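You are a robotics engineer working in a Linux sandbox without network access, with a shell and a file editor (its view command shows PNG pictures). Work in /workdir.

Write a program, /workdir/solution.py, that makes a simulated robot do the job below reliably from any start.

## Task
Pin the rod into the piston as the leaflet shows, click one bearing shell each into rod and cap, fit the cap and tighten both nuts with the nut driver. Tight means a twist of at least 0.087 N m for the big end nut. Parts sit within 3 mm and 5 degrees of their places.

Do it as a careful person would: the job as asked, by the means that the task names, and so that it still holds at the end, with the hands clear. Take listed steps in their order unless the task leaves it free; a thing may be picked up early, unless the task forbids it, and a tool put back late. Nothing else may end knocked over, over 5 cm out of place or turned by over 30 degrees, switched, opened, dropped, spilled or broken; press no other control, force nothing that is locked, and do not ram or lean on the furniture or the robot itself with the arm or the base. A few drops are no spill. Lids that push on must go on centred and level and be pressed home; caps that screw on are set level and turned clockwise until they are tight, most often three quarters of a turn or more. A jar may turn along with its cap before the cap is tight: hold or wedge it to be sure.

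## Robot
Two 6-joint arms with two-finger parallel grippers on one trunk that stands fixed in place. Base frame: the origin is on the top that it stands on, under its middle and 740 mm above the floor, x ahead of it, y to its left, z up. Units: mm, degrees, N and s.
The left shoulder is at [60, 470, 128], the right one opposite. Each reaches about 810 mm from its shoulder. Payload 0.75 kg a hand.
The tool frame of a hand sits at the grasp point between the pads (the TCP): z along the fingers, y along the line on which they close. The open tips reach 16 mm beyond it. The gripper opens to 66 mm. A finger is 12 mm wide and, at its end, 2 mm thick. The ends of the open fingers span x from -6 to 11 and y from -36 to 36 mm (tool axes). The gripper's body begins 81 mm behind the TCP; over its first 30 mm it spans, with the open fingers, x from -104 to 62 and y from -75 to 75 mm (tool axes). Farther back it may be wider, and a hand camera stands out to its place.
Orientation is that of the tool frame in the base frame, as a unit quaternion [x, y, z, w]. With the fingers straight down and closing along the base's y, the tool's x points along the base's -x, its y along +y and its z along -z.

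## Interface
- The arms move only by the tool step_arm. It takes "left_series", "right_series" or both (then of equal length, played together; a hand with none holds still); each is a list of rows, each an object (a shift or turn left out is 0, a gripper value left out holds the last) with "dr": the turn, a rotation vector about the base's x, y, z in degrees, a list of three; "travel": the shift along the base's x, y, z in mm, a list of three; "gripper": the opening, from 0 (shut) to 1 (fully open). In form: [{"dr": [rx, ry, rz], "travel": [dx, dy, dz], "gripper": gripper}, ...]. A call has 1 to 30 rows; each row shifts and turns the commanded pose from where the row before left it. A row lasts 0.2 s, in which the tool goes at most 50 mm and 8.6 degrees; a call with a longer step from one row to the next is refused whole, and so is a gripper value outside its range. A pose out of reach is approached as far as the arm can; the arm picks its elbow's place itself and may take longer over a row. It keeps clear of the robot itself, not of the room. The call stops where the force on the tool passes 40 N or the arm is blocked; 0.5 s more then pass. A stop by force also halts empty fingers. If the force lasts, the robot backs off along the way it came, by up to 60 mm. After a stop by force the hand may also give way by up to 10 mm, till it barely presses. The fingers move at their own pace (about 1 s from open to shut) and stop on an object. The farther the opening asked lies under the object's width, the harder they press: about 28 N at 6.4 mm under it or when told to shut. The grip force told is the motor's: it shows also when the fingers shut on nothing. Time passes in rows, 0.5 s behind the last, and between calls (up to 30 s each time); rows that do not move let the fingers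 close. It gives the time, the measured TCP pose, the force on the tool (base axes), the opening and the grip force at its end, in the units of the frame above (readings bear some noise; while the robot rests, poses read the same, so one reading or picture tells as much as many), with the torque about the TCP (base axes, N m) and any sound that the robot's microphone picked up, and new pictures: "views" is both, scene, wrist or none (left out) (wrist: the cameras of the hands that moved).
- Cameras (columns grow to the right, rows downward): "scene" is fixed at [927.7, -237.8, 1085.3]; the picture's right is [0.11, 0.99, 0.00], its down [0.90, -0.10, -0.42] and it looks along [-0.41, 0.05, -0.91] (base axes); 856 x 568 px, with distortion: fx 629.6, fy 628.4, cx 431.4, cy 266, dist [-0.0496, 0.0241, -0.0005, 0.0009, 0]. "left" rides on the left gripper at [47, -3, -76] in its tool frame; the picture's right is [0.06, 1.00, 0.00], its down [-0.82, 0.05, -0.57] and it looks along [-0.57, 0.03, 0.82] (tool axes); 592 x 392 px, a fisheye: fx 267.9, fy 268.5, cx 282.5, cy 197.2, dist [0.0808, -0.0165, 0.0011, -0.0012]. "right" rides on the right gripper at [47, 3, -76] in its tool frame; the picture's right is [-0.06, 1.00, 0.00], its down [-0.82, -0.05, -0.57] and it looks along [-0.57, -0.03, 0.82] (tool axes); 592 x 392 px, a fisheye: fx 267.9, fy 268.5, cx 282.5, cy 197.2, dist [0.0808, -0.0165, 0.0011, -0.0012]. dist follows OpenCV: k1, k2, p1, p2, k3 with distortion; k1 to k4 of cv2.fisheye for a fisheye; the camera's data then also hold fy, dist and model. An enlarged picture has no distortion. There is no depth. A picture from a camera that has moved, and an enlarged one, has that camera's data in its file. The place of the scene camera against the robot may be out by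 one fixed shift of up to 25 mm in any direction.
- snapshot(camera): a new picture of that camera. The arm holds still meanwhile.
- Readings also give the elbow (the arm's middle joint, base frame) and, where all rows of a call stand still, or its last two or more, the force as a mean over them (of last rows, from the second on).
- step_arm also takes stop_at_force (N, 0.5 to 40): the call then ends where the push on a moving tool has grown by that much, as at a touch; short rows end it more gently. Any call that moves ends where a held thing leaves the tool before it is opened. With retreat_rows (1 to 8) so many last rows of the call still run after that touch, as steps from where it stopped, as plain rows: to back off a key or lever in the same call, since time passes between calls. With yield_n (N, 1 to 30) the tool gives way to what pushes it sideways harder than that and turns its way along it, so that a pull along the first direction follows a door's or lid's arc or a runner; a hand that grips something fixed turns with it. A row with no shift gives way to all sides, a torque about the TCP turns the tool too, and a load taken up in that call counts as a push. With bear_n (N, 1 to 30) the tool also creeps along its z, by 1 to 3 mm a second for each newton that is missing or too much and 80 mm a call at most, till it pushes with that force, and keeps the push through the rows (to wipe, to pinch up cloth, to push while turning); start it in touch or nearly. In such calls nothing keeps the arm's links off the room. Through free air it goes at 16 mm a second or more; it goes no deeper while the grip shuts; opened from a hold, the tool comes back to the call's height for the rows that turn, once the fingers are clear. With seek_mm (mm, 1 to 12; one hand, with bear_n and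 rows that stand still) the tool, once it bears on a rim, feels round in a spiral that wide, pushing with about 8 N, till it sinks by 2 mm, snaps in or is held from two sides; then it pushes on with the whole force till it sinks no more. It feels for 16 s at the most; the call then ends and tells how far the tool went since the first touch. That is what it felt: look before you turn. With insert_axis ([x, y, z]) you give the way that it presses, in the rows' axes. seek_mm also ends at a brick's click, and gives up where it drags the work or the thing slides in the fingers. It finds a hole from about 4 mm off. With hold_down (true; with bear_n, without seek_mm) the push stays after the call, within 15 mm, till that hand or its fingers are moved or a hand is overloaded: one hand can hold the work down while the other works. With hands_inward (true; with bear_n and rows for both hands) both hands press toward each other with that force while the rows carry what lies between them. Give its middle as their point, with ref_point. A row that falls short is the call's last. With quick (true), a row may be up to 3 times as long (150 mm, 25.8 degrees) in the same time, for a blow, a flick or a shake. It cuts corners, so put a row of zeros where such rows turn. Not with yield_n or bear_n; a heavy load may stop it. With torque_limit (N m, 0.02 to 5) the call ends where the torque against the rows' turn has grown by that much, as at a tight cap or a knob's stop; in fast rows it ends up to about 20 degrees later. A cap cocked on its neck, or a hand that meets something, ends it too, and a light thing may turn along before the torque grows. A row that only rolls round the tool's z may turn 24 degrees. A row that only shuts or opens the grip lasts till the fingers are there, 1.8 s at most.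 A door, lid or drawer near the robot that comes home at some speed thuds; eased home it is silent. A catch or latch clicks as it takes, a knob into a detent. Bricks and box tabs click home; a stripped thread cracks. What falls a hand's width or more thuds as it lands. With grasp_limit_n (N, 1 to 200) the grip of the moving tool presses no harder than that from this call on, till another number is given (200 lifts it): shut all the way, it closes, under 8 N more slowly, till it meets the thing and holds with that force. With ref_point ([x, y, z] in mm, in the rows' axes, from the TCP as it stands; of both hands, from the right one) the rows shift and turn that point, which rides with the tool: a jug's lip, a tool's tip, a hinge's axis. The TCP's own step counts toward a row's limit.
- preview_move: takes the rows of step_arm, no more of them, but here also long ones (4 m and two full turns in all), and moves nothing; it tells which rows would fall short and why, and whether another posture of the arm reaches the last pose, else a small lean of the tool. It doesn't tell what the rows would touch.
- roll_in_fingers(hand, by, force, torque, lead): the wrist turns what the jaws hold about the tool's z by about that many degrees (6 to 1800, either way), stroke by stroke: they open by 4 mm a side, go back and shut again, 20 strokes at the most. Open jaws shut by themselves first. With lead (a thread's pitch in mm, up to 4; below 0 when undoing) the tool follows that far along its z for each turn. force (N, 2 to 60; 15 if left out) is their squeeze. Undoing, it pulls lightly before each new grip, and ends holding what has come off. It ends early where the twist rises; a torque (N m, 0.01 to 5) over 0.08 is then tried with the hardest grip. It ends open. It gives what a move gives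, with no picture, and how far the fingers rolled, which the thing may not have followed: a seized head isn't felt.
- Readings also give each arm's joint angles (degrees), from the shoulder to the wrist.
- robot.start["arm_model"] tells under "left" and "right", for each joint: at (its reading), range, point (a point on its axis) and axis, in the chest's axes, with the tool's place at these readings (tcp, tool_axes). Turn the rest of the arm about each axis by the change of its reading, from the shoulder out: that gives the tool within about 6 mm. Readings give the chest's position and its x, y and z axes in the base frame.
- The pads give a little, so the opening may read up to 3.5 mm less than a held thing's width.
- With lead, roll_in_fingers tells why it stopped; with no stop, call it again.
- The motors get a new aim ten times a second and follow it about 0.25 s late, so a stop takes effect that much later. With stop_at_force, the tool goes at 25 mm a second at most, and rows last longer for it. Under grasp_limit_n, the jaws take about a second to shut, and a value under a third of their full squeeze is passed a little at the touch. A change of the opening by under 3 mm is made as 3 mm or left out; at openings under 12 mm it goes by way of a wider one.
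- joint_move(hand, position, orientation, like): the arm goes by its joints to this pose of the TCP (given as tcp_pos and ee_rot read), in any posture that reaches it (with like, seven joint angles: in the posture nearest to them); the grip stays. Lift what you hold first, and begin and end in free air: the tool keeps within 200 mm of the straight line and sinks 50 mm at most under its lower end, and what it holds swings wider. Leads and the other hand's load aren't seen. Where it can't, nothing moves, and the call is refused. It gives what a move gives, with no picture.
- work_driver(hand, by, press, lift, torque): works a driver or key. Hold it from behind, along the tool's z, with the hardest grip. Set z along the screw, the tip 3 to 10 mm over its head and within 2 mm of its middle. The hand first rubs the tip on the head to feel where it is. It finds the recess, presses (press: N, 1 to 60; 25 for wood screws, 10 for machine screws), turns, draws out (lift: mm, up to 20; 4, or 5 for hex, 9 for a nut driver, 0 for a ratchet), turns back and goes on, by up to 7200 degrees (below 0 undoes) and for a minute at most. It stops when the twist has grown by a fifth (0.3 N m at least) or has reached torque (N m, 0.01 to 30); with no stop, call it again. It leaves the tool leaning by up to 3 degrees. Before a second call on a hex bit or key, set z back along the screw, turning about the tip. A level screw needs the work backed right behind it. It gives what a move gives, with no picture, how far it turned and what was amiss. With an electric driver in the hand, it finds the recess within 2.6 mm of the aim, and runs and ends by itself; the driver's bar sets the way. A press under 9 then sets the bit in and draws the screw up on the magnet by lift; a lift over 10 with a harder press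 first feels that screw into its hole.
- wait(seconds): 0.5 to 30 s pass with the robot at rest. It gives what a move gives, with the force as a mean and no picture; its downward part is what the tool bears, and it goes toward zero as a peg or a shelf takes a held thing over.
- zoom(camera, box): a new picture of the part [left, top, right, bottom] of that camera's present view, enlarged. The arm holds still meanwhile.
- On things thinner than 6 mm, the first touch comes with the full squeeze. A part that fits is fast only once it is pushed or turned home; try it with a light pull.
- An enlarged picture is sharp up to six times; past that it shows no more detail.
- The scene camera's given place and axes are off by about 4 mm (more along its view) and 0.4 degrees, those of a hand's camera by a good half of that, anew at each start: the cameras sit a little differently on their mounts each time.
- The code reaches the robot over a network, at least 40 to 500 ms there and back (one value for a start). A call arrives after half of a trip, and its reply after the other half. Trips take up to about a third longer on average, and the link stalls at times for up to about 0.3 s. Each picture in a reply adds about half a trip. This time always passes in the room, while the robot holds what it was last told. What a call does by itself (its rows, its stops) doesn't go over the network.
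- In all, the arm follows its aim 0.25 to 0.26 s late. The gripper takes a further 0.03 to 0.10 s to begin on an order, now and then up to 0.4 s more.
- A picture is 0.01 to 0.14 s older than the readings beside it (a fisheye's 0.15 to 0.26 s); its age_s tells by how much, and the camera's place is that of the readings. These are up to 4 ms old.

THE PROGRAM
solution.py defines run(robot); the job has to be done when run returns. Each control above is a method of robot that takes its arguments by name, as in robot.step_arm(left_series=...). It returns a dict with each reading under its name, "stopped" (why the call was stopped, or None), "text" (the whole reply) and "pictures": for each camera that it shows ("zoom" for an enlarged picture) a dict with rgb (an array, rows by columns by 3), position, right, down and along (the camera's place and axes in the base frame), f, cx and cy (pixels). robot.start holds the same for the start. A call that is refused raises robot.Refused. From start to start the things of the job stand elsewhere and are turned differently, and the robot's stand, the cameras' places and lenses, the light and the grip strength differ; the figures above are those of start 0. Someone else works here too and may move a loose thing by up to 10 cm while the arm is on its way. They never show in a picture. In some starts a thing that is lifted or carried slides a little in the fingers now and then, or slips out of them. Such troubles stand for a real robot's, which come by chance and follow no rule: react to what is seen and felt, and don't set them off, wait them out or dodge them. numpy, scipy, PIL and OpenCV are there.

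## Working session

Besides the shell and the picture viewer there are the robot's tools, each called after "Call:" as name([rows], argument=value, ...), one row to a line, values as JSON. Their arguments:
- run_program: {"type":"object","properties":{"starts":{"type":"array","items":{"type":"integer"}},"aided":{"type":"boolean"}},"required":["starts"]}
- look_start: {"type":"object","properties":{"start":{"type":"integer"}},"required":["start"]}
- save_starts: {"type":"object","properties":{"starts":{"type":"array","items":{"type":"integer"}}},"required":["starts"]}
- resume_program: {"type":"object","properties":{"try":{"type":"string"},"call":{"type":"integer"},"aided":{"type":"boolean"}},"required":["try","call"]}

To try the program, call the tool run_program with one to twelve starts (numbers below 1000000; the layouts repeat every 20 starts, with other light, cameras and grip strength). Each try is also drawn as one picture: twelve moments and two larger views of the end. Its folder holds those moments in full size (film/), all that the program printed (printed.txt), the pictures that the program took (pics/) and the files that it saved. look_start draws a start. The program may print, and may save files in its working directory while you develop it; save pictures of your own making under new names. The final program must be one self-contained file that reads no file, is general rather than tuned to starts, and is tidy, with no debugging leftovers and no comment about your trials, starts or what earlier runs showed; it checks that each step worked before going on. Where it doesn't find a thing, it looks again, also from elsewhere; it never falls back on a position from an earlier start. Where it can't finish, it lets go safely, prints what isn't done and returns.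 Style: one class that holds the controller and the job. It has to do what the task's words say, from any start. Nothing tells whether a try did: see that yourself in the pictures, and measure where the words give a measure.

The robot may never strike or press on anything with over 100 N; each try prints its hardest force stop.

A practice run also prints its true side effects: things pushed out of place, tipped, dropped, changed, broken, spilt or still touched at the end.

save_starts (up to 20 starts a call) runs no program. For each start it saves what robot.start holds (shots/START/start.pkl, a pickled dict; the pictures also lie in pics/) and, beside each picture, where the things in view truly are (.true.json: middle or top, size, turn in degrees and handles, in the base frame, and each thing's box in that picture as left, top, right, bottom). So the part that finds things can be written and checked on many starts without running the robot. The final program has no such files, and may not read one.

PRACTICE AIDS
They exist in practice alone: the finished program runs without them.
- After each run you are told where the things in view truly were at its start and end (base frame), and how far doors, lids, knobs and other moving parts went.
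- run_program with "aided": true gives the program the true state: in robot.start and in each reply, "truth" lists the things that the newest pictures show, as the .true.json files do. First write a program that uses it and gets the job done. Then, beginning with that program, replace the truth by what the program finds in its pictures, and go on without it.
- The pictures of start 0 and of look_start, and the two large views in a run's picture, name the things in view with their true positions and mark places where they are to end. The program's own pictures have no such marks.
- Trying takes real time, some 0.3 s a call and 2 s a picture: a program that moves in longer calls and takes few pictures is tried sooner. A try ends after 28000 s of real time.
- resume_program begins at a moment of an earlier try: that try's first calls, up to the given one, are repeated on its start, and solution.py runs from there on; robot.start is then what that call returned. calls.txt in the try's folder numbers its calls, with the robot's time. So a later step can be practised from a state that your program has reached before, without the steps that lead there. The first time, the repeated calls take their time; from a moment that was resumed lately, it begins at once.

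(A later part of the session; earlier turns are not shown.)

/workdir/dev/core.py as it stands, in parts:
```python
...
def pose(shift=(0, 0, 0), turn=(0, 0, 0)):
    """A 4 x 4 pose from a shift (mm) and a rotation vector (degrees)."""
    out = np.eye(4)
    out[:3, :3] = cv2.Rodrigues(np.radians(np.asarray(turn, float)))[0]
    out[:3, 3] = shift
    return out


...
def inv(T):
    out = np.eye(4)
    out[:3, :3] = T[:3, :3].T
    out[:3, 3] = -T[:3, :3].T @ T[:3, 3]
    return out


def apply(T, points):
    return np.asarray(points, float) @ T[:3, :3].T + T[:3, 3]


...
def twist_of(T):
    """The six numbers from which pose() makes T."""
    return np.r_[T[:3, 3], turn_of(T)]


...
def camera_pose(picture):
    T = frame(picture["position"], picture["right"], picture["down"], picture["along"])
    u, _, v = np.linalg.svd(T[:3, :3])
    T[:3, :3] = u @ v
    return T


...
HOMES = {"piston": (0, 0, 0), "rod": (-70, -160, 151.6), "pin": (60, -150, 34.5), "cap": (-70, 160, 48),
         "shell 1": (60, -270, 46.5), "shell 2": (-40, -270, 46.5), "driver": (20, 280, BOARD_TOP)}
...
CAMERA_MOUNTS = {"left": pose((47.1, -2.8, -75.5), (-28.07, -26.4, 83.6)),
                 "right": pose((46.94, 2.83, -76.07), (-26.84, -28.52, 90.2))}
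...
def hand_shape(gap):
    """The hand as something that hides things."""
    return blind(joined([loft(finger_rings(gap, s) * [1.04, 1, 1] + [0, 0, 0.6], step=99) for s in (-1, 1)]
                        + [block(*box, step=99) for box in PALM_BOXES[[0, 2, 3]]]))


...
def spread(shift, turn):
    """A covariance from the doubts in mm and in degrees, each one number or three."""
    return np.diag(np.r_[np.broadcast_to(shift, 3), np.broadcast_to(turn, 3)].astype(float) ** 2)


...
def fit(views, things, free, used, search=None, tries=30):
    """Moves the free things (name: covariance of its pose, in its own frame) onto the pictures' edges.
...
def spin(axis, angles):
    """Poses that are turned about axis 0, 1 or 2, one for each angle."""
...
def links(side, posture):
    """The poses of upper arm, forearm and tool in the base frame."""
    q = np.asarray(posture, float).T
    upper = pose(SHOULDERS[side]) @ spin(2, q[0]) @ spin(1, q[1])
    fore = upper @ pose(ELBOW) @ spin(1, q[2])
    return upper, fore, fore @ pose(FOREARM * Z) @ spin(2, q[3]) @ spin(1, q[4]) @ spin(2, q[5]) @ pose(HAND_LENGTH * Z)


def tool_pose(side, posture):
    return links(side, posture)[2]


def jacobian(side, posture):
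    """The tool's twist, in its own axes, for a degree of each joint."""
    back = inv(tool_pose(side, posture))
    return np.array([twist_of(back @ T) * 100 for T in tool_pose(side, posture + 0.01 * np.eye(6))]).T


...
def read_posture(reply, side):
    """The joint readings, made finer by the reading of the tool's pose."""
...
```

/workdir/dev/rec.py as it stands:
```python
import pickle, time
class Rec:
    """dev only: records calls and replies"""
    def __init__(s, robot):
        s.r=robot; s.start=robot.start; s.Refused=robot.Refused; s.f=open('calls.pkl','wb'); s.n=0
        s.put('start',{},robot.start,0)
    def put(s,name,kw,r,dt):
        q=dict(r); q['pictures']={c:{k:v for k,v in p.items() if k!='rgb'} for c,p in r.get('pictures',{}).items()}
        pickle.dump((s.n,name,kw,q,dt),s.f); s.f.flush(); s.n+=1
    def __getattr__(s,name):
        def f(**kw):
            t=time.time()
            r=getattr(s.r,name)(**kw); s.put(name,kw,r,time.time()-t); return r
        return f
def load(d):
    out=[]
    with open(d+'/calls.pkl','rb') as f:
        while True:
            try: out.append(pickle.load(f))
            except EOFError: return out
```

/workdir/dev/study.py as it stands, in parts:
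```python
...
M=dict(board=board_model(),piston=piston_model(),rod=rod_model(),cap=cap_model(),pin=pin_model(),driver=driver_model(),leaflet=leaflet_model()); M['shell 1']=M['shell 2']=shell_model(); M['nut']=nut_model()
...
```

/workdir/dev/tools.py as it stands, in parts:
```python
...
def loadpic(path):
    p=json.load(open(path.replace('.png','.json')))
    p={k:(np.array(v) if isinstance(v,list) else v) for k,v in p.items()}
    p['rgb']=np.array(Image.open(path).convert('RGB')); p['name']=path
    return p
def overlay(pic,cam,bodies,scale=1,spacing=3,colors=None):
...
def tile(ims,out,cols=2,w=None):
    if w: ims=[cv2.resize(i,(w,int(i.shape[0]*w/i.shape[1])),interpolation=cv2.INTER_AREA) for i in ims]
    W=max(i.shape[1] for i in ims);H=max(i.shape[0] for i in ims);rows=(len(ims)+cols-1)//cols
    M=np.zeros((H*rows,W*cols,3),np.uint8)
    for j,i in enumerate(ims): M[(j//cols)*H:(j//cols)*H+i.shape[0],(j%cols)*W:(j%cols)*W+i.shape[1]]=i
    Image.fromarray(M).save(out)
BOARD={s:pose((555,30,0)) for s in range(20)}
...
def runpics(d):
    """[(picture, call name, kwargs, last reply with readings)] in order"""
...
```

Call:
run_program(starts=[0,5,13])

```text
start 0: the program ran to its end; ended at 215 s after 66 calls; force stops 0; side effects: none; picture: runs/010_start0/film.png
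truly, at the start (base frame, mm): forged piston rod middle [485.0, -130.0, 100.0], turned 90.0 degrees; wrist pin middle [615.0, -120.0, 35.0], turned 90.0 degrees; big end cap middle [485.0, 190.0, 34.0], turned 90.0 degrees; bearing shell middle [615.0, -240.0, 35.0], turned 90.0 degrees; bearing shell middle [515.0, -240.0, 35.0], turned 90.0 degrees; big end nut middle [395.0, 108.0, 20.0], turned 117.0 degrees; big end nut middle [457.0, 264.0, 20.0], turned -54.0 degrees; mailer leaflet middle [233.0, -860.0, 173.0], turned 90.0 degrees; piston leaflet middle [243.0, -34.0, 133.0], turned 90.0 degrees; stubby nut driver middle [575.0, 310.0, 64.0], turned 90.0 degrees; piston parts board middle [535.0, 30.0, 81.0], turned 90.0 degrees; slipper piston middle [555.0, 30.0, 41.0], turned 90.0 degrees; cylinder head leaflet middle [27.0, -860.0, 173.0], turned 90.0 degrees
truly, at the end (base frame, mm): forged piston rod middle [485.0, -130.0, 100.0], turned 90.0 degrees; wrist pin middle [615.0, -120.0, 35.0], turned 90.0 degrees; big end cap middle [485.0, 190.0, 34.0], turned 90.0 degrees; bearing shell middle [615.0, -240.0, 35.0], turned 90.0 degrees; bearing shell middle [515.0, -240.0, 35.0], turned 90.0 degrees; big end nut middle [395.0, 108.0, 20.0], turned 117.0 degrees; big end nut middle [457.0, 264.0, 20.0], turned -54.0 degrees; stubby nut driver middle [575.0, 310.0, 64.0], turned 90.0 degrees; piston leaflet middle [243.0, -34.0, 133.0], turned 90.0 degrees

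start 5: the program ran to its end; ended at 230 s after 69 calls; force stops 0; side effects: none; picture: runs/010_start5/film.png
truly, at the start (base frame, mm): forged piston rod middle [435.0, -180.0, 100.0], turned 90.0 degrees; wrist pin middle [565.0, -170.0, 35.0], turned 90.0 degrees; big end cap middle [435.0, 140.0, 34.0], turned 90.0 degrees; bearing shell middle [565.0, -290.0, 35.0], turned 90.0 degrees; bearing shell middle [465.0, -290.0, 35.0], turned 90.0 degrees; big end nut middle [554.0, -208.0, 20.0], turned 14.0 degrees; big end nut middle [548.0, 139.0, 20.0], turned -94.0 degrees; piston leaflet middle [206.0, 44.0, 133.0], turned 93.0 degrees; mailer leaflet middle [184.0, -910.0, 173.0], turned 90.0 degrees; stubby nut driver middle [525.0, 260.0, 64.0], turned 90.0 degrees; slipper piston middle [505.0, -20.0, 41.0], turned 90.0 degrees; piston parts board middle [485.0, -20.0, 81.0], turned 90.0 degrees; cylinder head leaflet middle [-22.0, -910.0, 173.0], turned 90.0 degrees
truly, at the end (base frame, mm): forged piston rod middle [435.0, -180.0, 100.0], turned 90.0 degrees; wrist pin middle [565.0, -170.0, 35.0], turned 90.0 degrees; big end cap middle [435.0, 140.0, 34.0], turned 90.0 degrees; bearing shell middle [565.0, -290.0, 35.0], turned 90.0 degrees; bearing shell middle [465.0, -290.0, 35.0], turned 90.0 degrees; big end nut middle [554.0, -208.0, 20.0], turned 14.0 degrees; big end nut middle [548.0, 139.0, 20.0], turned -94.0 degrees; stubby nut driver middle [525.0, 260.0, 64.0], turned 90.0 degrees; piston leaflet middle [206.0, 44.0, 133.0], turned 93.0 degrees

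start 13: the program ran to its end; ended at 206 s after 68 calls; force stops 0; side effects: none; picture: runs/010_start13/film.png
truly, at the start (base frame, mm): forged piston rod middle [485.0, -130.0, 100.0], turned 90.0 degrees; wrist pin middle [615.0, -120.0, 35.0], turned 90.0 degrees; big end cap middle [485.0, 190.0, 34.0], turned 90.0 degrees; bearing shell middle [615.0, -240.0, 35.0], turned 90.0 degrees; bearing shell middle [515.0, -240.0, 35.0], turned 90.0 degrees; big end nut middle [393.0, 117.0, 20.0], turned -2.0 degrees; big end nut middle [454.0, 106.0, 20.0], turned -135.0 degrees; piston leaflet middle [217.0, 35.0, 133.0], turned 89.0 degrees; piston parts board middle [535.0, 30.0, 81.0], turned 90.0 degrees; slipper piston middle [555.0, 30.0, 41.0], turned 90.0 degrees; stubby nut driver middle [575.0, 310.0, 64.0], turned 90.0 degrees
truly, at the end (base frame, mm): forged piston rod middle [485.0, -130.0, 100.0], turned 90.0 degrees; wrist pin middle [615.0, -120.0, 35.0], turned 90.0 degrees; big end cap middle [485.0, 190.0, 34.0], turned 90.0 degrees; bearing shell middle [615.0, -240.0, 35.0], turned 90.0 degrees; bearing shell middle [515.0, -240.0, 35.0], turned 90.0 degrees; big end nut middle [393.0, 117.0, 20.0], turned -2.0 degrees; big end nut middle [454.0, 106.0, 20.0], turned -135.0 degrees; stubby nut driver middle [575.0, 310.0, 64.0], turned 90.0 degrees; piston leaflet middle [217.0, 35.0, 133.0], turned 89.0 degrees
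```

```bash
cd /workdir/dev && cat > t_err.py <<'E'
from study import *
import sys
def things0():
    t={n:Record(pose=pose(p),parent=None,shape=M[n].shape) for n,p in HOMES.items()}; t['board']=Record(pose=np.eye(4),parent=None,shape=M['board'].shape); return t
if __name__=='__main__':
  ims=[]
  for s in map(int,sys.argv[2:]):
    d=f'/workdir/runs/{sys.argv[1]}_start{s}'; out=[]
    for p,name,kw,r in runpics(d)[3:]:
        side=p['cam']; t=things0(); q=read_posture(r,side); T0=inv(BOARD[s%20])@tool_pose(side,q)
        mount=inv(tool_pose(side,q))@camera_pose(p) if name=='zoom' else CAMERA_MOUNTS[side]
        t[side]=Record(pose=T0,parent=None,shape=hand_shape(66)); t0=time.time()
        Jm=jacobian(side,q); cov=Jm@np.diag(np.array([.7,.7,1,2.5,2.5,2.5])**2)@Jm.T+spread(3,.5)
        res=fit([Record(picture=p,carrier=side,mount=mount)],t,{side:cov},set(t)-{side},tries=60)
        e=twist_of(inv(T0)@t[side].pose); dq=np.linalg.solve(Jm,e)
        m=sum(a*b for a,b in res.match.values())/sum(b for a,b in res.match.values())
        print(s,p['call'],side,name[:4],q.round(0),e,dq,'%.2f %d'%(m,res.score),np.sqrt(np.diag(res.covariance))[:3].round(2),'%.1f'%(time.time()-t0))
        out.append(dict(side=side,call=p['call'],name=name,q=q,T=t[side].pose,cov=res.covariance,m=m,force=r[side+'_ft_force']))
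        if p['call']%6==0: ims.append(overlay(p,t[side].pose@mount,[(x.shape,x.pose) for x in t.values()],1,5))
    pickle.dump(out,open(f'err_{s}.pkl','wb'))
  tile(ims[:9],'/workdir/pics/m.png',3)
E
python t_err.py 010 0; python - <<'E'
import sys; sys.path.insert(0,'/workdir/dev')
from tools import *
p=loadpic('/workdir/runs/010_start0/pics/000_left.png'); print({k:v for k,v in p.items() if k!='rgb'})
E
```

```text
0 3 left step [-31.   9.  90. -43.  34.  35.] [-2.8  3.4 -5.5  0.5 -0.6  3.1] [ 0.9 -0.5  0.3 -2.   0.6  5.1] 0.89 148 [0.4 0.5 0.9] 0.1
0 4 left step [-39.  15.  82. -12.  30.   0.] [ 0.5  5.  -3.   0.3  0.4  3. ] [ 0.8 -0.4  0.3 -1.8  0.7  5. ] 0.88 200 [0.3 0.3 0.5] 0.1
0 5 left step [-45.  25.  61.   7.  51.  11.] [ 6.1  2.1 -0.7  1.4  0.5  3.7] [ 0.9 -0.7  1.2 -2.3  0.1  5.8] 0.91 206 [0.3 0.3 0.5] 0.1
0 6 left step [-55.  33.  56.  28.  64. -10.] [-3.3 -8.8  5.1  2.1  1.6  4.1] [ 0.1  2.7 -4.6 -3.1  2.9  6.3] 0.42 159 [0.3 0.3 0.3] 0.2
0 7 left step [-54.  31.  58.  38.  58. -65.] [ 4.   6.6  3.7 -0.6  2.5  4. ] [ 0.8  0.1 -0.2 -2.8  1.3  6.2] 0.84 268 [0.2 0.1 0.2] 0.1
0 8 left step [ -54.   28.   65.   32.   62. -102.] [ 9.6 14.9 17.7 -2.1  1.   3.9] [ 0.4  0.6  2.7 -0.9 -1.3  3. ] 0.49 197 [0.3 0.3 0.3] 0.2
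0 9 left zoom [ -54.   28.   65.   32.   62. -102.] [-1.9  5.1  3.6 -2.2  2.   4.1] [ 1.1  0.5 -1.3 -3.4  1.8  6.9] 0.86 533 [0.1 0.1 0.1] 0.3
0 10 left step [ -54.   28.   65.   31.   61. -102.] [ 9.8 15.9 18.2 -2.   0.8  3.8] [ 0.3  0.6  3.  -0.4 -1.5  2.6] 0.50 187 [0.3 0.3 0.3] 0.2
0 11 left step [ -54.   28.   66.   32.   62. -102.] [-1.6  5.5  3.2 -2.1  2.2  4.1] [ 1.1  0.3 -1.  -3.5  1.6  6.9] 0.86 353 [0.2 0.2 0.2] 0.2
0 12 left step [ -54.   28.   65.   31.   61. -101.] [10.5 15.5 18.5 -2.   0.7  3.9] [ 0.2  0.7  3.  -0.2 -1.5  2.5] 0.47 182 [0.3 0.3 0.3] 0.2
0 13 left step [ -55.   28.   65.   31.   62. -102.] [ 9.2 15.4 18.1 -1.9  1.   3.9] [ 0.4  0.5  3.2 -0.7 -1.7  2.9] 0.51 200 [0.3 0.3 0.3] 0.2
0 14 left step [ -54.   28.   66.   31.   60. -102.] [ 9.2 14.9 17.3 -2.   0.9  3.9] [ 0.3  0.6  2.7 -0.6 -1.3  2.9] 0.49 196 [0.3 0.3 0.3] 0.2
0 15 left step [-54.  19.  89.  75.  29. -69.] [ 9.2 10.7  2.7 -1.4  1.9  3.3] [ 0.9 -0.1  0.5 -2.1  1.1  5.2] 0.85 220 [0.2 0.2 0.3] 0.1
0 16 left step [-51.  16. 102.  74.  19. -82.] [ 8.5 12.9  4.5 -1.7  1.1  2.7] [1.  0.4 0.7 0.1 0.7 2.8] 0.62 243 [0.5 0.2 0.4] 0.2
0 17 left step [ -28.   17.   89.   -7.   66. -145.] [-0.3 -2.4 -3.8 -3.2  1.2  3.9] [ 1.9  0.4 -1.2 -3.9  1.8  7.3] 0.94 146 [0.3 0.3 0.3] 0.1
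0 18 left step [-13.  21.  76.  -5.  66. -52.] [ 0.1 -1.2 -3.1  0.6  2.2  4. ] [ 0.9  0.5 -1.4 -2.6  1.9  5.8] 0.91 110 [0.3 0.3 0.6] 0.1
0 19 left step [-31.  31.  63. -10.  82.  38.] [-8.8 -7.7  2.   1.3 -1.9  4.7] [-0.5 -0.   0.3 -2.2 -1.   4.6] 0.53 158 [0.4 0.2 0.5] 0.2
0 20 left step [-15.  33.  47.  -6.  91.  20.] [ -4.  -11.1  -2.    2.7  -0.8   5.3] [-0.2  0.2 -0.8 -2.7  0.7  5. ] 0.55 115 [0.7 0.7 0.7] 0.1
0 21 left step [-17.  46.  61. -71.  75.  96.] [ 1.9 10.6  8.3 -3.2 -1.5  2.2] [-0.6  0.6  0.8 -2.3 -4.   3.9] 0.44 73 [0.7 0.3 0.6] 0.1
0 22 left step [-22.  20.  93. -87.  50. 125.] [-2.4 10.6 -8.3 -2.2 -2.   3.9] [ 1.3 -0.3  0.6 -3.5  0.5  6.7] 0.85 117 [0.2 0.3 1.2] 0.1
0 23 left zoom [-22.  20.  93. -87.  50. 125.] [-2.  11.  -8.8 -2.3 -1.9  4. ] [ 1.3 -0.3  0.7 -3.5  0.4  6.9] 0.88 220 [0.1 0.2 0.5] 0.1
0 24 left step [-21.  19.  94. -88.  50. 126.] [-2.5 10.9 -8.2 -2.2 -2.   3.9] [ 1.3 -0.2  0.6 -3.6  0.6  6.9] 0.84 110 [0.3 0.3 1.4] 0.1
0 25 left step [-22.  19.  93. -87.  51. 124.] [-3.2 10.8 -8.  -2.  -1.9  3.7] [ 1.3 -0.2  0.3 -3.2  0.6  6.1] 0.88 80 [0.6 0.6 1.6] 0.1
0 26 left step [-21.  19.  92. -88.  50. 125.] [-1.9 10.4 -8.1 -2.2 -1.9  3.9] [ 1.3 -0.2  0.6 -3.5  0.5  6.8] 0.82 104 [0.3 0.4 1.4] 0.1
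0 27 left step [-21.  19.  94. -88.  51. 125.] [-2.6 10.8 -7.6 -2.2 -2.   3.9] [ 1.2 -0.2  0.4 -3.5  0.5  6.6] 0.85 113 [0.3 0.3 1.3] 0.1
0 28 left step [-21.  20.  93. -88.  51. 125.] [-2.8 10.2 -8.3 -2.1 -2.1  4. ] [ 1.3 -0.3  0.6 -3.7  0.7  6.9] 0.85 108 [0.3 0.3 1.4] 0.1
0 29 left step [ -31.   20.  121. -147.   41.  141.] [-6.6  5.7 -0.3 -1.4 -2.2  3.8] [ 0.1  0.1  0.1 -3.8  1.1  6.8] 0.41 117 [0.6 0.3 0.8] 0.2
0 30 left step [ -34.   18.  119. -150.   35.  142.] [-5.6  5.8  1.  -0.8 -2.   3.8] [ 0.4  0.5 -0.2 -2.8  1.5  6.3] 0.40 113 [0.6 0.3 0.7] 0.1
0 31 left step [-33.  17. 102. -72.  52. 154.] [ 8.1 -7.8  6.7  2.   1.3  4. ] [-0.4  1.2 -0.5  2.4 -0.8  2.7] 0.47 68 [0.3 1.4 0.8] 0.1
0 32 left step [-33.  16.  89.  -6.  66. 166.] [ 0.9 -3.  -3.5 -3.2 -1.4  3.9] [ 2.   0.2 -0.7 -4.   1.4  7.5] 0.89 142 [0.5 0.3 0.3] 0.1
0 33 left step [-34.   9.  94.  25.  62. 138.] [-1.9 -4.8  1.3 -1.6 -2.5  3.9] [ 1.7 -0.2 -0.4 -3.8  0.7  7.5] 0.87 184 [0.4 0.5 0.4] 0.1
0 35 right step [20. 10. 84. 27. 71. 99.] [-2.3  1.3 -0.6  1.9  0.2 -1.5] [-0.7  1.3 -1.8  0.7  2.6 -2.2] 0.86 173 [0.4 0.3 0.4] 0.1
0 36 right step [  5.  18.  87.  29.  67. 100.] [ 0.1  0.7  0.8  2.1  0.2 -1.3] [-0.4  1.5 -2.1  0.6  2.8 -1.6] 0.83 103 [1.  0.6 0.4] 0.1
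0 37 right step [ 18.   6. 122.  76.  34.  59.] [ 4.   3.8  2.1  1.2  1.6 -1.3] [-0.8  1.2 -1.5  0.6  2.5 -2.1] 0.84 211 [0.2 0.2 0.2] 0.1
0 38 right step [ 18.   2. 119.  55.  29. -19.] [-0.7 -0.7  3.6 -0.8  2.   1.7] [-0.9  1.4 -1.5  0.4  2.8  0.7] 0.79 287 [0.2 0.2 0.2] 0.2
0 39 right step [ 18.  -0. 116.  39.  27. -88.] [ 0.6 -0.8  4.1 -2.1 -0.  -1.2] [-0.7  1.4 -1.7  0.4  2.8 -2. ] 0.82 221 [0.3 0.3 0.3] 0.2
0 40 right step [   8.    7.  124.   93.   34. -127.] [-7.4 -4.2  3.9 -1.2 -1.8 -1.4] [-0.6  1.3 -1.9 -0.1  2.4 -1.3] 0.79 184 [0.3 0.2 0.3] 0.1
0 41 right step [   6.   10.  116.   82.   61. -101.] [-7.2 -2.1  0.7 -1.8 -1.2 -1.4] [-0.4  1.4 -2.   0.4  2.5 -1.2] 0.79 176 [0.3 0.3 0.4] 0.1
0 42 right zoom [   6.   10.  116.   82.   61. -101.] [-7.2 -2.7  0.1 -1.9 -1.1 -1.5] [-0.5  1.5 -2.2  0.2  2.6 -1.2] 0.82 259 [0.2 0.1 0.2] 0.2
0 43 right step [   6.   10.  116.   82.   60. -102.] [-7.  -2.2  0.7 -1.8 -1.3 -1.5] [-0.4  1.4 -1.9  0.5  2.4 -1.4] 0.78 191 [0.3 0.3 0.4] 0.1
0 44 right step [   7.   10.  115.   82.   62. -102.] [-8.7 -1.7  1.4 -1.8 -1.1 -1.2] [-0.2  1.3 -2.3  0.1  2.3 -0.5] 0.79 166 [0.3 0.3 0.5] 0.1
0 45 right step [   6.   10.  116.   82.   61. -101.] [-6.6 -2.   0.9 -1.9 -1.2 -1.4] [-0.4  1.5 -1.9  0.5  2.5 -1.4] 0.76 172 [0.4 0.3 0.4] 0.1
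0 46 right step [   7.   10.  115.   82.   62. -101.] [-6.6 -2.3  0.8 -1.8 -1.2 -1.1] [-0.4  1.4 -1.9  0.5  2.4 -1.1] 0.78 169 [0.3 0.3 0.5] 0.1
0 47 right step [   5.   10.  116.   80.   62. -101.] [-7.4 -1.8  0.9 -1.9 -1.2 -1.4] [-0.3  1.4 -2.   0.4  2.4 -1.2] 0.78 179 [0.4 0.3 0.4] 0.1
0 48 right step [   4.   16.  105.   81.   73. -102.] [-8.3 -1.3 -2.8 -0.8 -0.3  1.4] [-0.3  0.3 -1.9 -0.5  1.4  3. ] 0.57 95 [0.4 0.4 0.9] 0.1
0 49 right step [   4.   18.   99.   76.   77. -101.] [-6.2 -1.2  0.5 -1.4 -1.1 -1.7] [ 0.   1.1 -1.8  0.7  1.8 -1.2] 0.79 105 [0.3 0.3 1. ] 0.1
0 50 right step [   7.   27.  105.   97.   56. -153.] [-4.5 -7.8  1.4 -0.2 -2.2 -1.6] [-0.5  1.2 -2.2  0.   2.3 -1. ] 0.76 195 [0.2 0.2 0.2] 0.1
0 51 right step [  12.   42.   54.   48.   76. -108.] [-0.7 -1.6 -1.2 -1.8 -1.3 -1.8] [-0.3  2.2 -4.2  0.3  3.6 -0.6] 0.87 268 [0.3 0.3 0.2] 0.2
0 52 right step [29. 49. 35.  8. 73. -3.] [ 0.8 -5.1  1.5 -0.8  1.7 -1.4] [-0.8  2.6 -4.9  0.9  4.1 -2.1] 0.84 211 [0.2 0.2 0.3] 0.1
0 53 right step [ 37.  30.  52.   6.  87. -44.] [ 4.5 -2.7 -0.8 -2.3  1.1 -1.8] [-0.9  2.  -3.6  1.   4.  -2.6] 0.82 308 [0.1 0.1 0.3] 0.2
0 54 right step [  57.   34.   58.  -22.   61. -101.] [ 4.8  7.7  7.3 -2.5 -1.  -1.5] [-1.   1.5 -2.1  1.2  2.9 -3.1] 0.82 335 [0.1 0.2 0.1] 0.2
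0 55 right step [ 56.  26.  77. -35.  39.  15.] [ 6.5 -9.   7.3  0.2  2.1 -1.3] [-1.2  1.  -1.5  1.9  1.8 -3.8] 0.83 288 [0.2 0.2 0.2] 0.2
0 56 right zoom [ 56.  26.  77. -35.  39.  15.] [ 6.8 -9.8  7.2  0.   2.5 -1.4] [-1.3  1.1 -1.8  2.5  2.3 -4.5] 0.83 391 [0.2 0.2 0.2] 0.3
0 57 right step [ 55.  26.  75. -31.  39.  12.] [ 6.7 -8.8  7.   0.1  2.3 -1.4] [-1.2  1.  -1.6  1.9  2.1 -3.8] 0.84 281 [0.1 0.2 0.2] 0.1
0 58 right step [ 55.  25.  75. -32.  38.  12.] [ 7.  -8.8  7.   0.1  2.3 -1.4] [-1.2  1.  -1.5  1.9  2.1 -3.9] 0.84 262 [0.1 0.2 0.2] 0.1
0 59 right step [ 55.  25.  75. -31.  39.  13.] [ 7.1 -8.1  7.  -0.   2.3 -1.4] [-1.2  1.  -1.5  2.1  2.1 -4. ] 0.84 277 [0.1 0.2 0.2] 0.1
0 60 right step [ 55.  25.  76. -32.  39.  12.] [ 7.2 -8.   7.1 -0.1  2.3 -1.5] [-1.2  1.  -1.5  2.3  2.  -4.3] 0.84 267 [0.1 0.2 0.2] 0.1
0 61 right step [ 55.  25.  76. -31.  40.  12.] [ 8.4 -8.   7.2  0.1  2.4 -1.5] [-1.1  1.  -1.2  1.7  2.  -3.6] 0.83 279 [0.1 0.2 0.2] 0.2
0 62 right step [ 60.  25.  67. -47.  51.  63.] [  0.4 -11.8   8.8   2.1   1.7  -1.3] [-1.3  1.  -1.5  1.7  2.1 -3.4] 0.82 162 [0.4 0.3 0.3] 0.1
0 63 right step [ 59.  29.  73. -45.  49. 102.] [-8.  -8.5  8.5  2.5  0.1 -1.3] [-1.3  0.9 -1.5  1.7  2.  -3.5] 0.81 312 [0.2 0.2 0.1] 0.2
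0 64 right step [ 54.  15.  85. -45.  32.  86.] [ -4.8 -12.3   7.8   2.3   0.6  -1.4] [-1.4  0.9 -1.2  2.3  1.6 -4.1] 0.89 208 [0.2 0.2 0.2] 0.1
0 65 right step [ 34.  20.  73.  38.  41. -34.] [ 0.8 -3.5  1.4 -1.5  1.5 -1.3] [-0.9  1.4 -2.4  0.7  3.4 -1.9] 0.86 106 [0.4 0.5 1.2] 0.1
{'position': array([258.9, 172.7, 314.1]), 'right': array([-0.0548,  0.9985,  0.0088]), 'down': array([0.8236, 0.0402, 0.5658]), 'along': array([ 0.5646,  0.0382, -0.8245]), 'f': 267.9, 'cx': 282.5, 'cy': 197.2, 'fy': 268.5, 'dist': array([ 0.0808, -0.0165,  0.0011, -0.0012]), 'model': 'fisheye', 'age_s': 0.183, 'name': '/workdir/runs/010_start0/pics/000_left.png'}
```

View /workdir/pics/m.png

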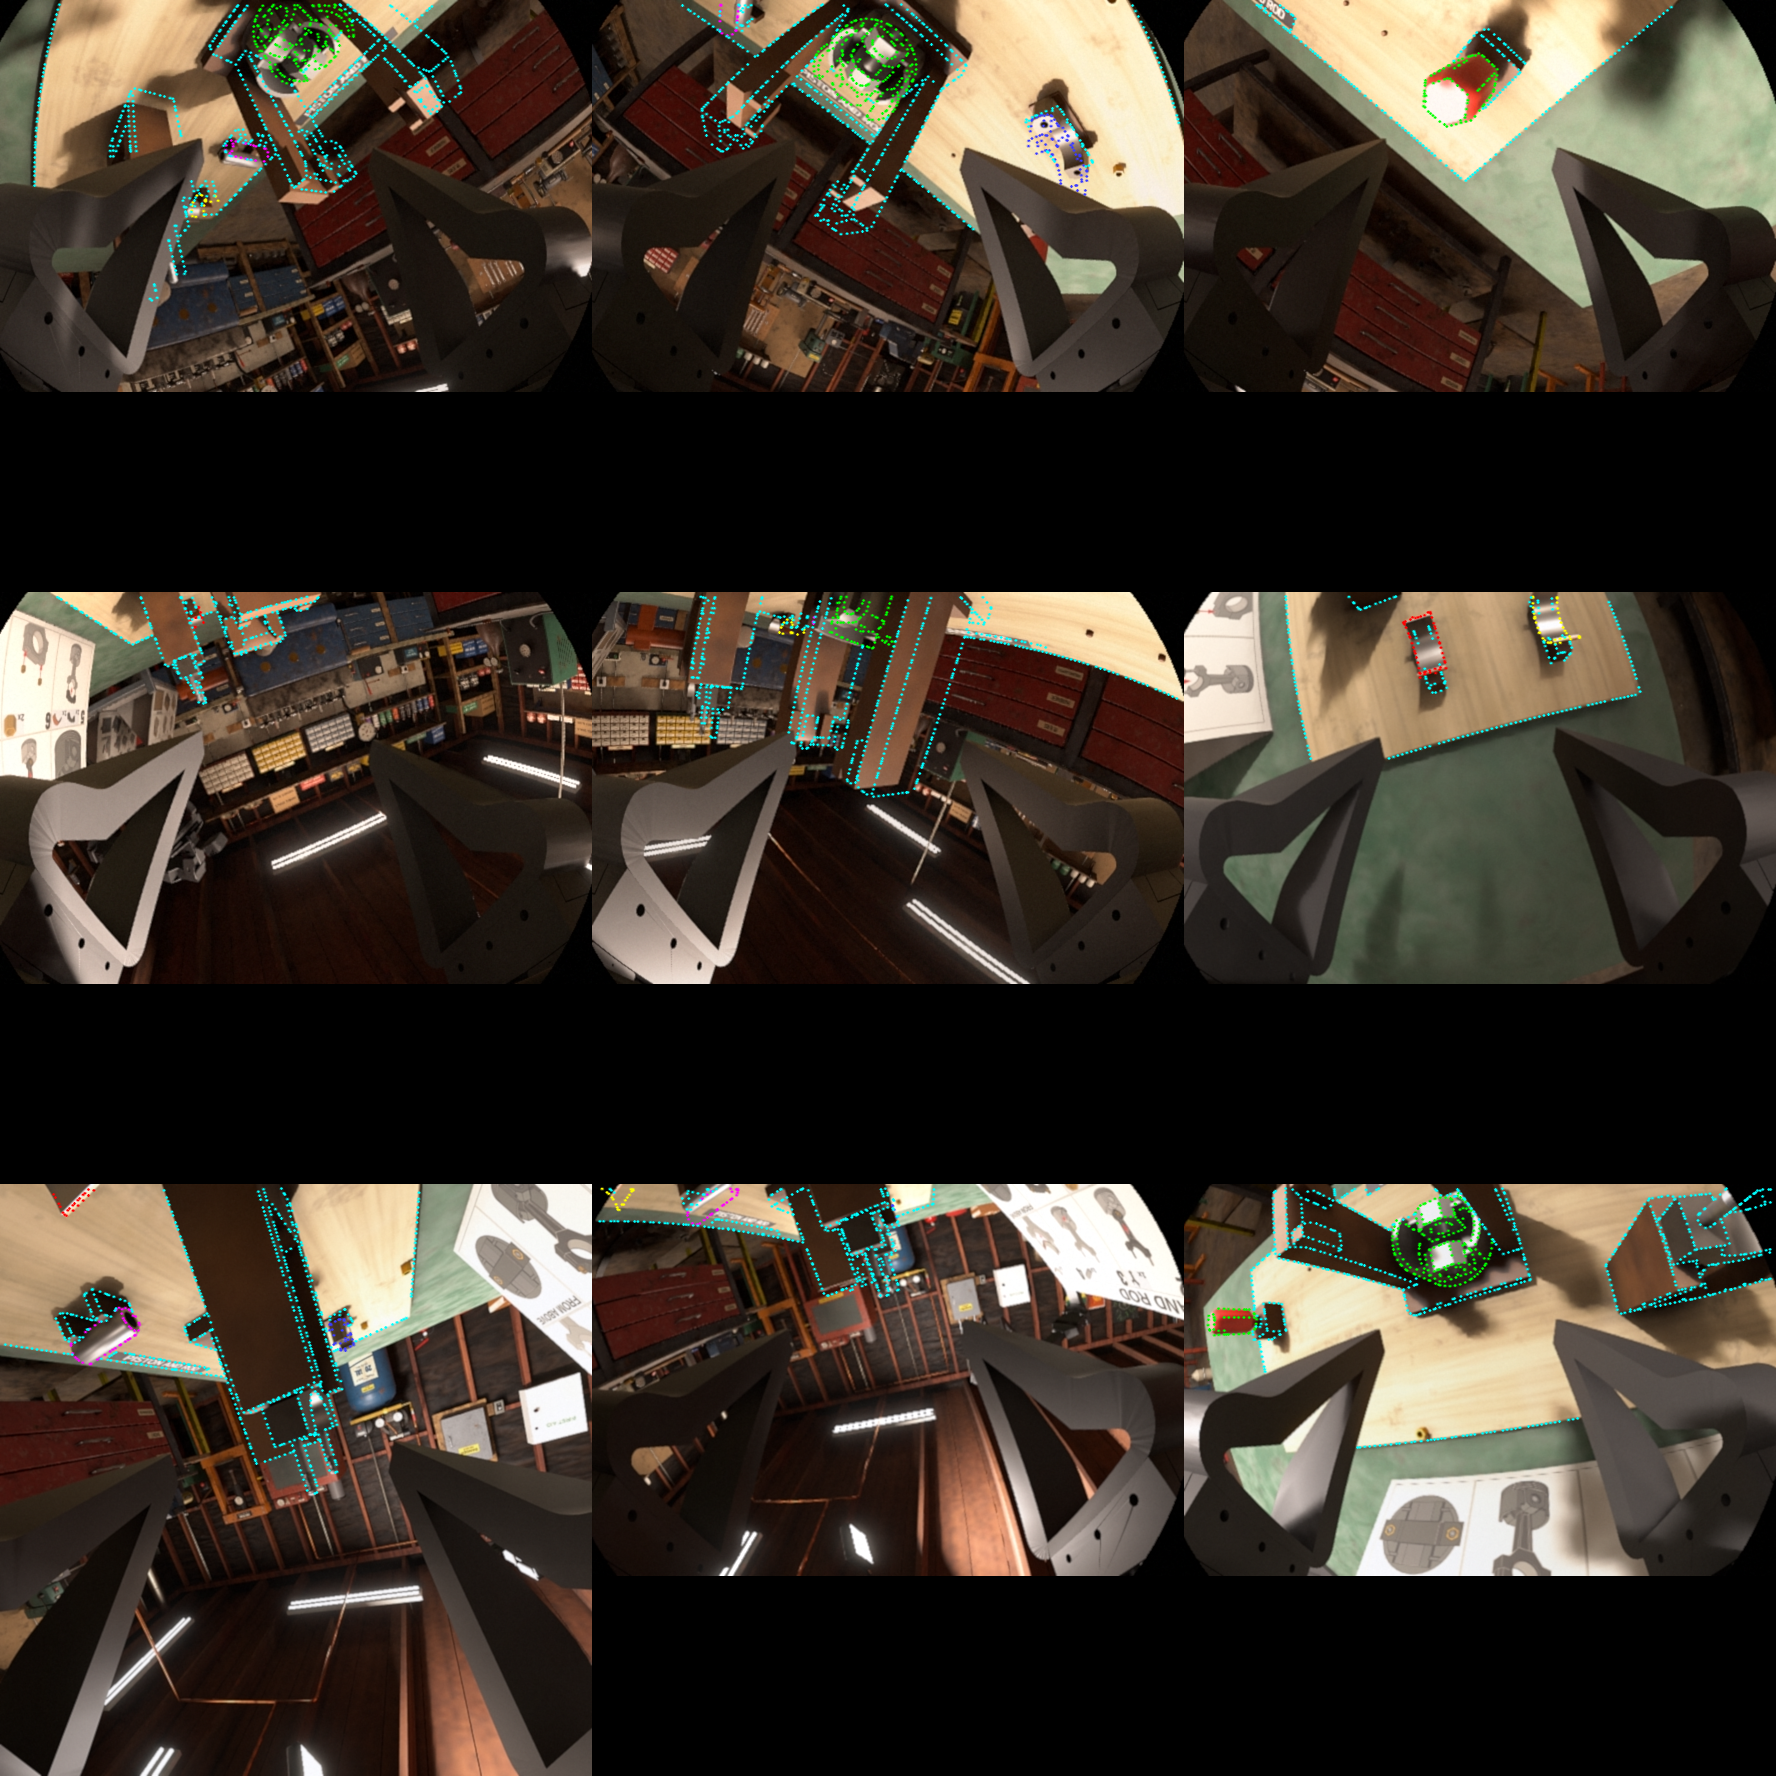

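```bash
cd /workdir/dev && python t_err.py 010 5 13 > /dev/null; cat > t_err2.py <<'E'
from t_err import *
from scipy.optimize import least_squares
np.set_printoptions(precision=2,suppress=True,linewidth=220)
def torques(side,q):
    up,fo,to=links(side,q); sh=SHOULDERS[side]; el=fo[:3,3]; wr=apply(to,(0,0,-200)); hand=apply(to,(-10,0,-110))
    masses=[(apply(up,(0,0,200)),.8,1),(apply(fo,(0,0,170)),.8,2),(hand,1.0,5)]
    A=[Z,up[:3,1],up[:3,1],fo[:3,2],(fo@spin(2,q[3]))[:3,1],to[:3,2]]; P=[sh,sh,el,wr,wr,wr]
    return np.array([sum(m*9.81e-3*np.cross(c-P[j],-Z)@A[j] for c,m,k in masses if k>=j) for j in range(6)])
def predict(x,s,side,q):
    return inv(BOARD[s%20])@pose(*x[:6].reshape(2,3))@tool_pose(side,q+x[6:12]+x[18:24]*torques(side,q)+x[24:30]*np.sin(np.radians(q))+x[30:36]*(np.cos(np.radians(q))-.5))@pose(*x[12:18].reshape(2,3))
def solve(D,s,side,sig):
    Ws=[np.linalg.cholesky(np.linalg.inv(d['cov']+spread(.15,.05))).T for d in D]
    f=lambda x:np.r_[np.concatenate([W@twist_of(inv(d['T'])@predict(x,s,side,d['q'])) for d,W in zip(D,Ws)]),x/sig]
    return least_squares(f,np.zeros(len(sig)),loss='soft_l1',f_scale=3,x_scale=sig).x
e=1e-4
SIG={'joints+cam':np.r_[[e]*6,[4]*6,2,2,2,.2,.2,.2,[e]*18],'+base':np.r_[3,3,3,.5,.5,.5,[4]*6,2,2,2,.2,.2,.2,[e]*18],
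 '+sag':np.r_[3,3,3,.5,.5,.5,[4]*6,2,2,2,.2,.2,.2,[.5]*6,[e]*12],'+sin':np.r_[3,3,3,.5,.5,.5,[4]*6,2,2,2,.2,.2,.2,[.5]*6,[1]*12]}
if __name__=='__main__':
  for s in (0,5,13):
    A=pickle.load(open(f'err_{s}.pkl','rb')); pics={p['call']:(p,name) for p,name,kw,r in runpics(f'/workdir/runs/010_start{s}')[3:]}
    for side in SIDES:
        D=[d for d in A if d['side']==side and d['name']!='zoom']; x=solve([d for d in D if d['m']>.74],s,side,SIG['+sag'])
        for d in D:
            t=things0(); t[side]=Record(pose=predict(x,s,side,d['q']),parent=None,shape=hand_shape(66))
            res=fit([Record(picture=pics[d['call']][0],carrier=side,mount=CAMERA_MOUNTS[side])],t,{side:spread(2,.6)},set(t)-{side})
            d.update(T=t[side].pose,cov=res.covariance,m=sum(a*b for a,b in res.match.values())/sum(b for a,b in res.match.values()))
        print(s,side,'matches',np.percentile([d['m'] for d in D],[0,10,50]))
        for k,sig in SIG.items():
            x=solve(D,s,side,sig); E=np.array([twist_of(inv(d['T'])@predict(x,s,side,d['q'])) for d in D])
            print('  ',k,'rms',np.sqrt((E**2).mean(0)),'base',x[:6].round(1),'dq',x[6:12],'cam',x[12:18].round(1),'sag',x[18:24] if k in('+sag',) else '')
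    pickle.dump(A,open(f'err_{s}.pkl','wb'))
E
python t_err2.py
```

```text
0 left matches [0.84 0.85 0.87]
   joints+cam rms [0.62 0.48 0.61 0.19 0.13 0.24] base [ 0.  0.  0.  0. -0. -0.] dq [ 1.29  0.24 -0.22 -3.19  0.84  6.48] cam [ 0.5 -1.8 -2.9 -0.3 -0.   0. ] sag 
   +base rms [0.37 0.35 0.34 0.16 0.08 0.18] base [ 1.2  2.9  1.6 -0.  -0.2 -0.2] dq [ 1.15  0.34 -0.04 -3.2   0.73  6.21] cam [ 1.  -2.  -1.5 -0.5 -0.   0. ] sag 
   +sag rms [0.33 0.31 0.38 0.15 0.09 0.18] base [ 1.1  2.7  0.8  0.  -0.1 -0.2] dq [ 1.14 -0.06 -0.   -3.18  0.73  6.21] cam [ 1.  -2.  -1.9 -0.5 -0.   0. ] sag [-0.    0.03 -0.01 -0.09  0.08 -0.67]
   +sin rms [0.3  0.28 0.34 0.15 0.09 0.17] base [ 0.7  3.1  0.8  0.1  0.  -0.1] dq [ 0.75  0.26  0.01 -3.18  0.82  6.26] cam [ 0.8 -1.9 -2.1 -0.4 -0.   0. ] sag 
0 right matches [0.48 0.78 0.82]
   joints+cam rms [1.33 1.45 1.13 0.32 0.25 0.42] base [ 0.  0.  0. -0.  0.  0.] dq [-0.74  0.63 -0.95  0.73  2.27 -2.22] cam [-0.8 -1.3  3.2 -0.5  0.1 -0. ] sag 
   +base rms [0.46 0.45 0.68 0.1  0.17 0.27] base [ 3.3 -1.5 -0.8 -0.  -0.1  0.7] dq [-0.97  0.01  0.11  0.8   2.2  -1.95] cam [-0.6 -0.1  0.8 -0.2 -0.1 -0. ] sag 
   +sag rms [0.44 0.43 0.68 0.1  0.15 0.24] base [ 3.1 -1.7 -0.9 -0.1 -0.1  0.7] dq [-0.96  0.33  0.04  0.87  2.26 -2.01] cam [-0.5 -0.1  1.  -0.2 -0.  -0. ] sag [-0.   -0.03 -0.01  0.05 -0.12  1.76]
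   +sin rms [0.44 0.41 0.64 0.1  0.15 0.23] base [ 2.9 -1.9 -2.  -0.3  0.1  0.6] dq [-0.88  0.47 -0.69  0.87  2.18 -2.03] cam [-0.5 -0.1  1.  -0.1 -0.  -0. ] sag 
5 left matches [0.8  0.82 0.86]
   joints+cam rms [0.84 0.81 0.6  0.16 0.22 0.51] base [ 0. -0.  0.  0. -0. -0.] dq [ 0.21  0.74 -0.66  0.11  1.1   1.98] cam [-5.   2.   1.9  0.1 -0.1  0. ] sag 
   +base rms [0.51 0.38 0.29 0.12 0.13 0.49] base [ 1.7  0.8 -0.7  0.2 -0.4 -0.4] dq [ 0.36  0.39  0.04 -0.01  1.    1.67] cam [-4.2  1.8  2.9  0.2 -0.2  0. ] sag 
   +sag rms [0.5  0.37 0.33 0.12 0.13 0.49] base [ 1.8  0.9 -0.7  0.2 -0.4 -0.4] dq [ 0.36 -0.03  0.16 -0.01  0.98  1.66] cam [-4.2  1.7  3.2  0.2 -0.2  0. ] sag [-0.    0.04 -0.   -0.05  0.05 -0.11]
   +sin rms [0.39 0.48 0.29 0.12 0.11 0.47] base [ 1.8  0.8  0.7  0.1 -0.5 -0.4] dq [ 0.15  1.38 -1.02  0.01  1.26  1.6 ] cam [-4.   1.7  3.3  0.1 -0.2  0. ] sag 
5 right matches [0.74 0.84 0.87]
   joints+cam rms [0.62 0.41 0.55 0.12 0.19 0.19] base [-0. -0. -0. -0. -0. -0.] dq [ 0.01 -0.12  0.38  0.2  -0.76  1.91] cam [-0.1  2.3  0.7  0.1 -0.1  0. ] sag 
   +base rms [0.27 0.33 0.51 0.12 0.14 0.17] base [-0.6 -0.1  0.7 -0.  -0.1 -0.1] dq [ 0.01  0.04  0.26  0.24 -0.87  1.82] cam [-0.2  2.3  2.1  0.1 -0.   0. ] sag 
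   +sag rms [0.26 0.32 0.52 0.12 0.14 0.17] base [-0.7 -0.1  0.6 -0.  -0.1 -0.2] dq [ 0.02  0.03  0.09  0.23 -0.87  1.83] cam [-0.2  2.3  2.   0.1 -0.   0. ] sag [ 0.   -0.    0.04 -0.04 -0.    0.35]
   +sin rms [0.24 0.26 0.49 0.1  0.13 0.16] base [-0.8 -0.7  0.3 -0.1 -0.  -0.2] dq [ 0.21  0.33 -0.72  0.24 -0.29  1.85] cam [-0.2  2.4  2.   0.1 -0.   0. ] sag 
13 left matches [0.84 0.86 0.87]
   joints+cam rms [0.99 1.55 1.23 0.41 0.24 0.19] base [-0.  0. -0. -0.  0.  0.] dq [ 2.05 -1.11  1.11 -6.13 -1.05 -1.77] cam [ 2.  -0.9 -5.9  0.4 -0.3 -0. ] sag 
   +base rms [0.39 0.26 0.33 0.07 0.11 0.14] base [-1.3  4.   5.1 -0.4  0.6  0.5] dq [ 1.42 -0.42 -0.04 -5.9  -1.04 -1.61] cam [ 2.  -1.2 -3.9  0.2 -0.1 -0. ] sag 
   +sag rms [0.38 0.25 0.3  0.07 0.11 0.14] base [-1.4  4.   5.2 -0.4  0.6  0.5] dq [ 1.41 -0.36 -0.16 -5.89 -1.05 -1.61] cam [ 1.9 -1.2 -3.8  0.2 -0.1 -0. ] sag [ 0.   -0.01  0.02  0.01  0.04  0.41]
   +sin rms [0.38 0.15 0.26 0.06 0.11 0.15] base [-1.3  4.1  4.5 -0.3  0.6  0.4] dq [ 1.29 -0.1   0.1  -5.9  -0.82 -1.67] cam [ 2.  -1.1 -4.5  0.2 -0.1 -0. ] sag 
13 right matches [0.81 0.82 0.85]
   joints+cam rms [0.84 1.03 1.07 0.31 0.39 0.37] base [-0. -0. -0.  0.  0. -0.] dq [-0.99 -0.19 -0.07  2.58  0.46 -1.04] cam [ 2.7 -0.1 -2.1 -0.3 -0.3 -0. ] sag 
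   +base rms [0.23 0.54 0.35 0.11 0.1  0.34] base [-0.3 -2.3  1.7  0.2  0.6 -0.2] dq [-0.67 -0.49 -0.32  2.61  0.45 -1.06] cam [ 2.7  0.1 -1.3 -0.2 -0.3 -0. ] sag 
   +sag rms [0.22 0.53 0.34 0.09 0.09 0.32] base [-0.2 -2.1  2.9  0.3  0.4 -0.1] dq [-0.69 -0.35 -0.14  2.6   0.42 -1.06] cam [ 2.6  0.1 -0.9 -0.2 -0.3 -0. ] sag [-0.    0.01 -0.04  0.17  0.18  1.16]
   +sin rms [0.21 0.47 0.33 0.09 0.08 0.31] base [-0.  -1.9  2.8  0.3  0.4 -0.1] dq [-0.73 -0.66  0.19  2.57  0.26 -1.07] cam [ 2.7  0.1 -0.6 -0.2 -0.3 -0. ] sag 
```

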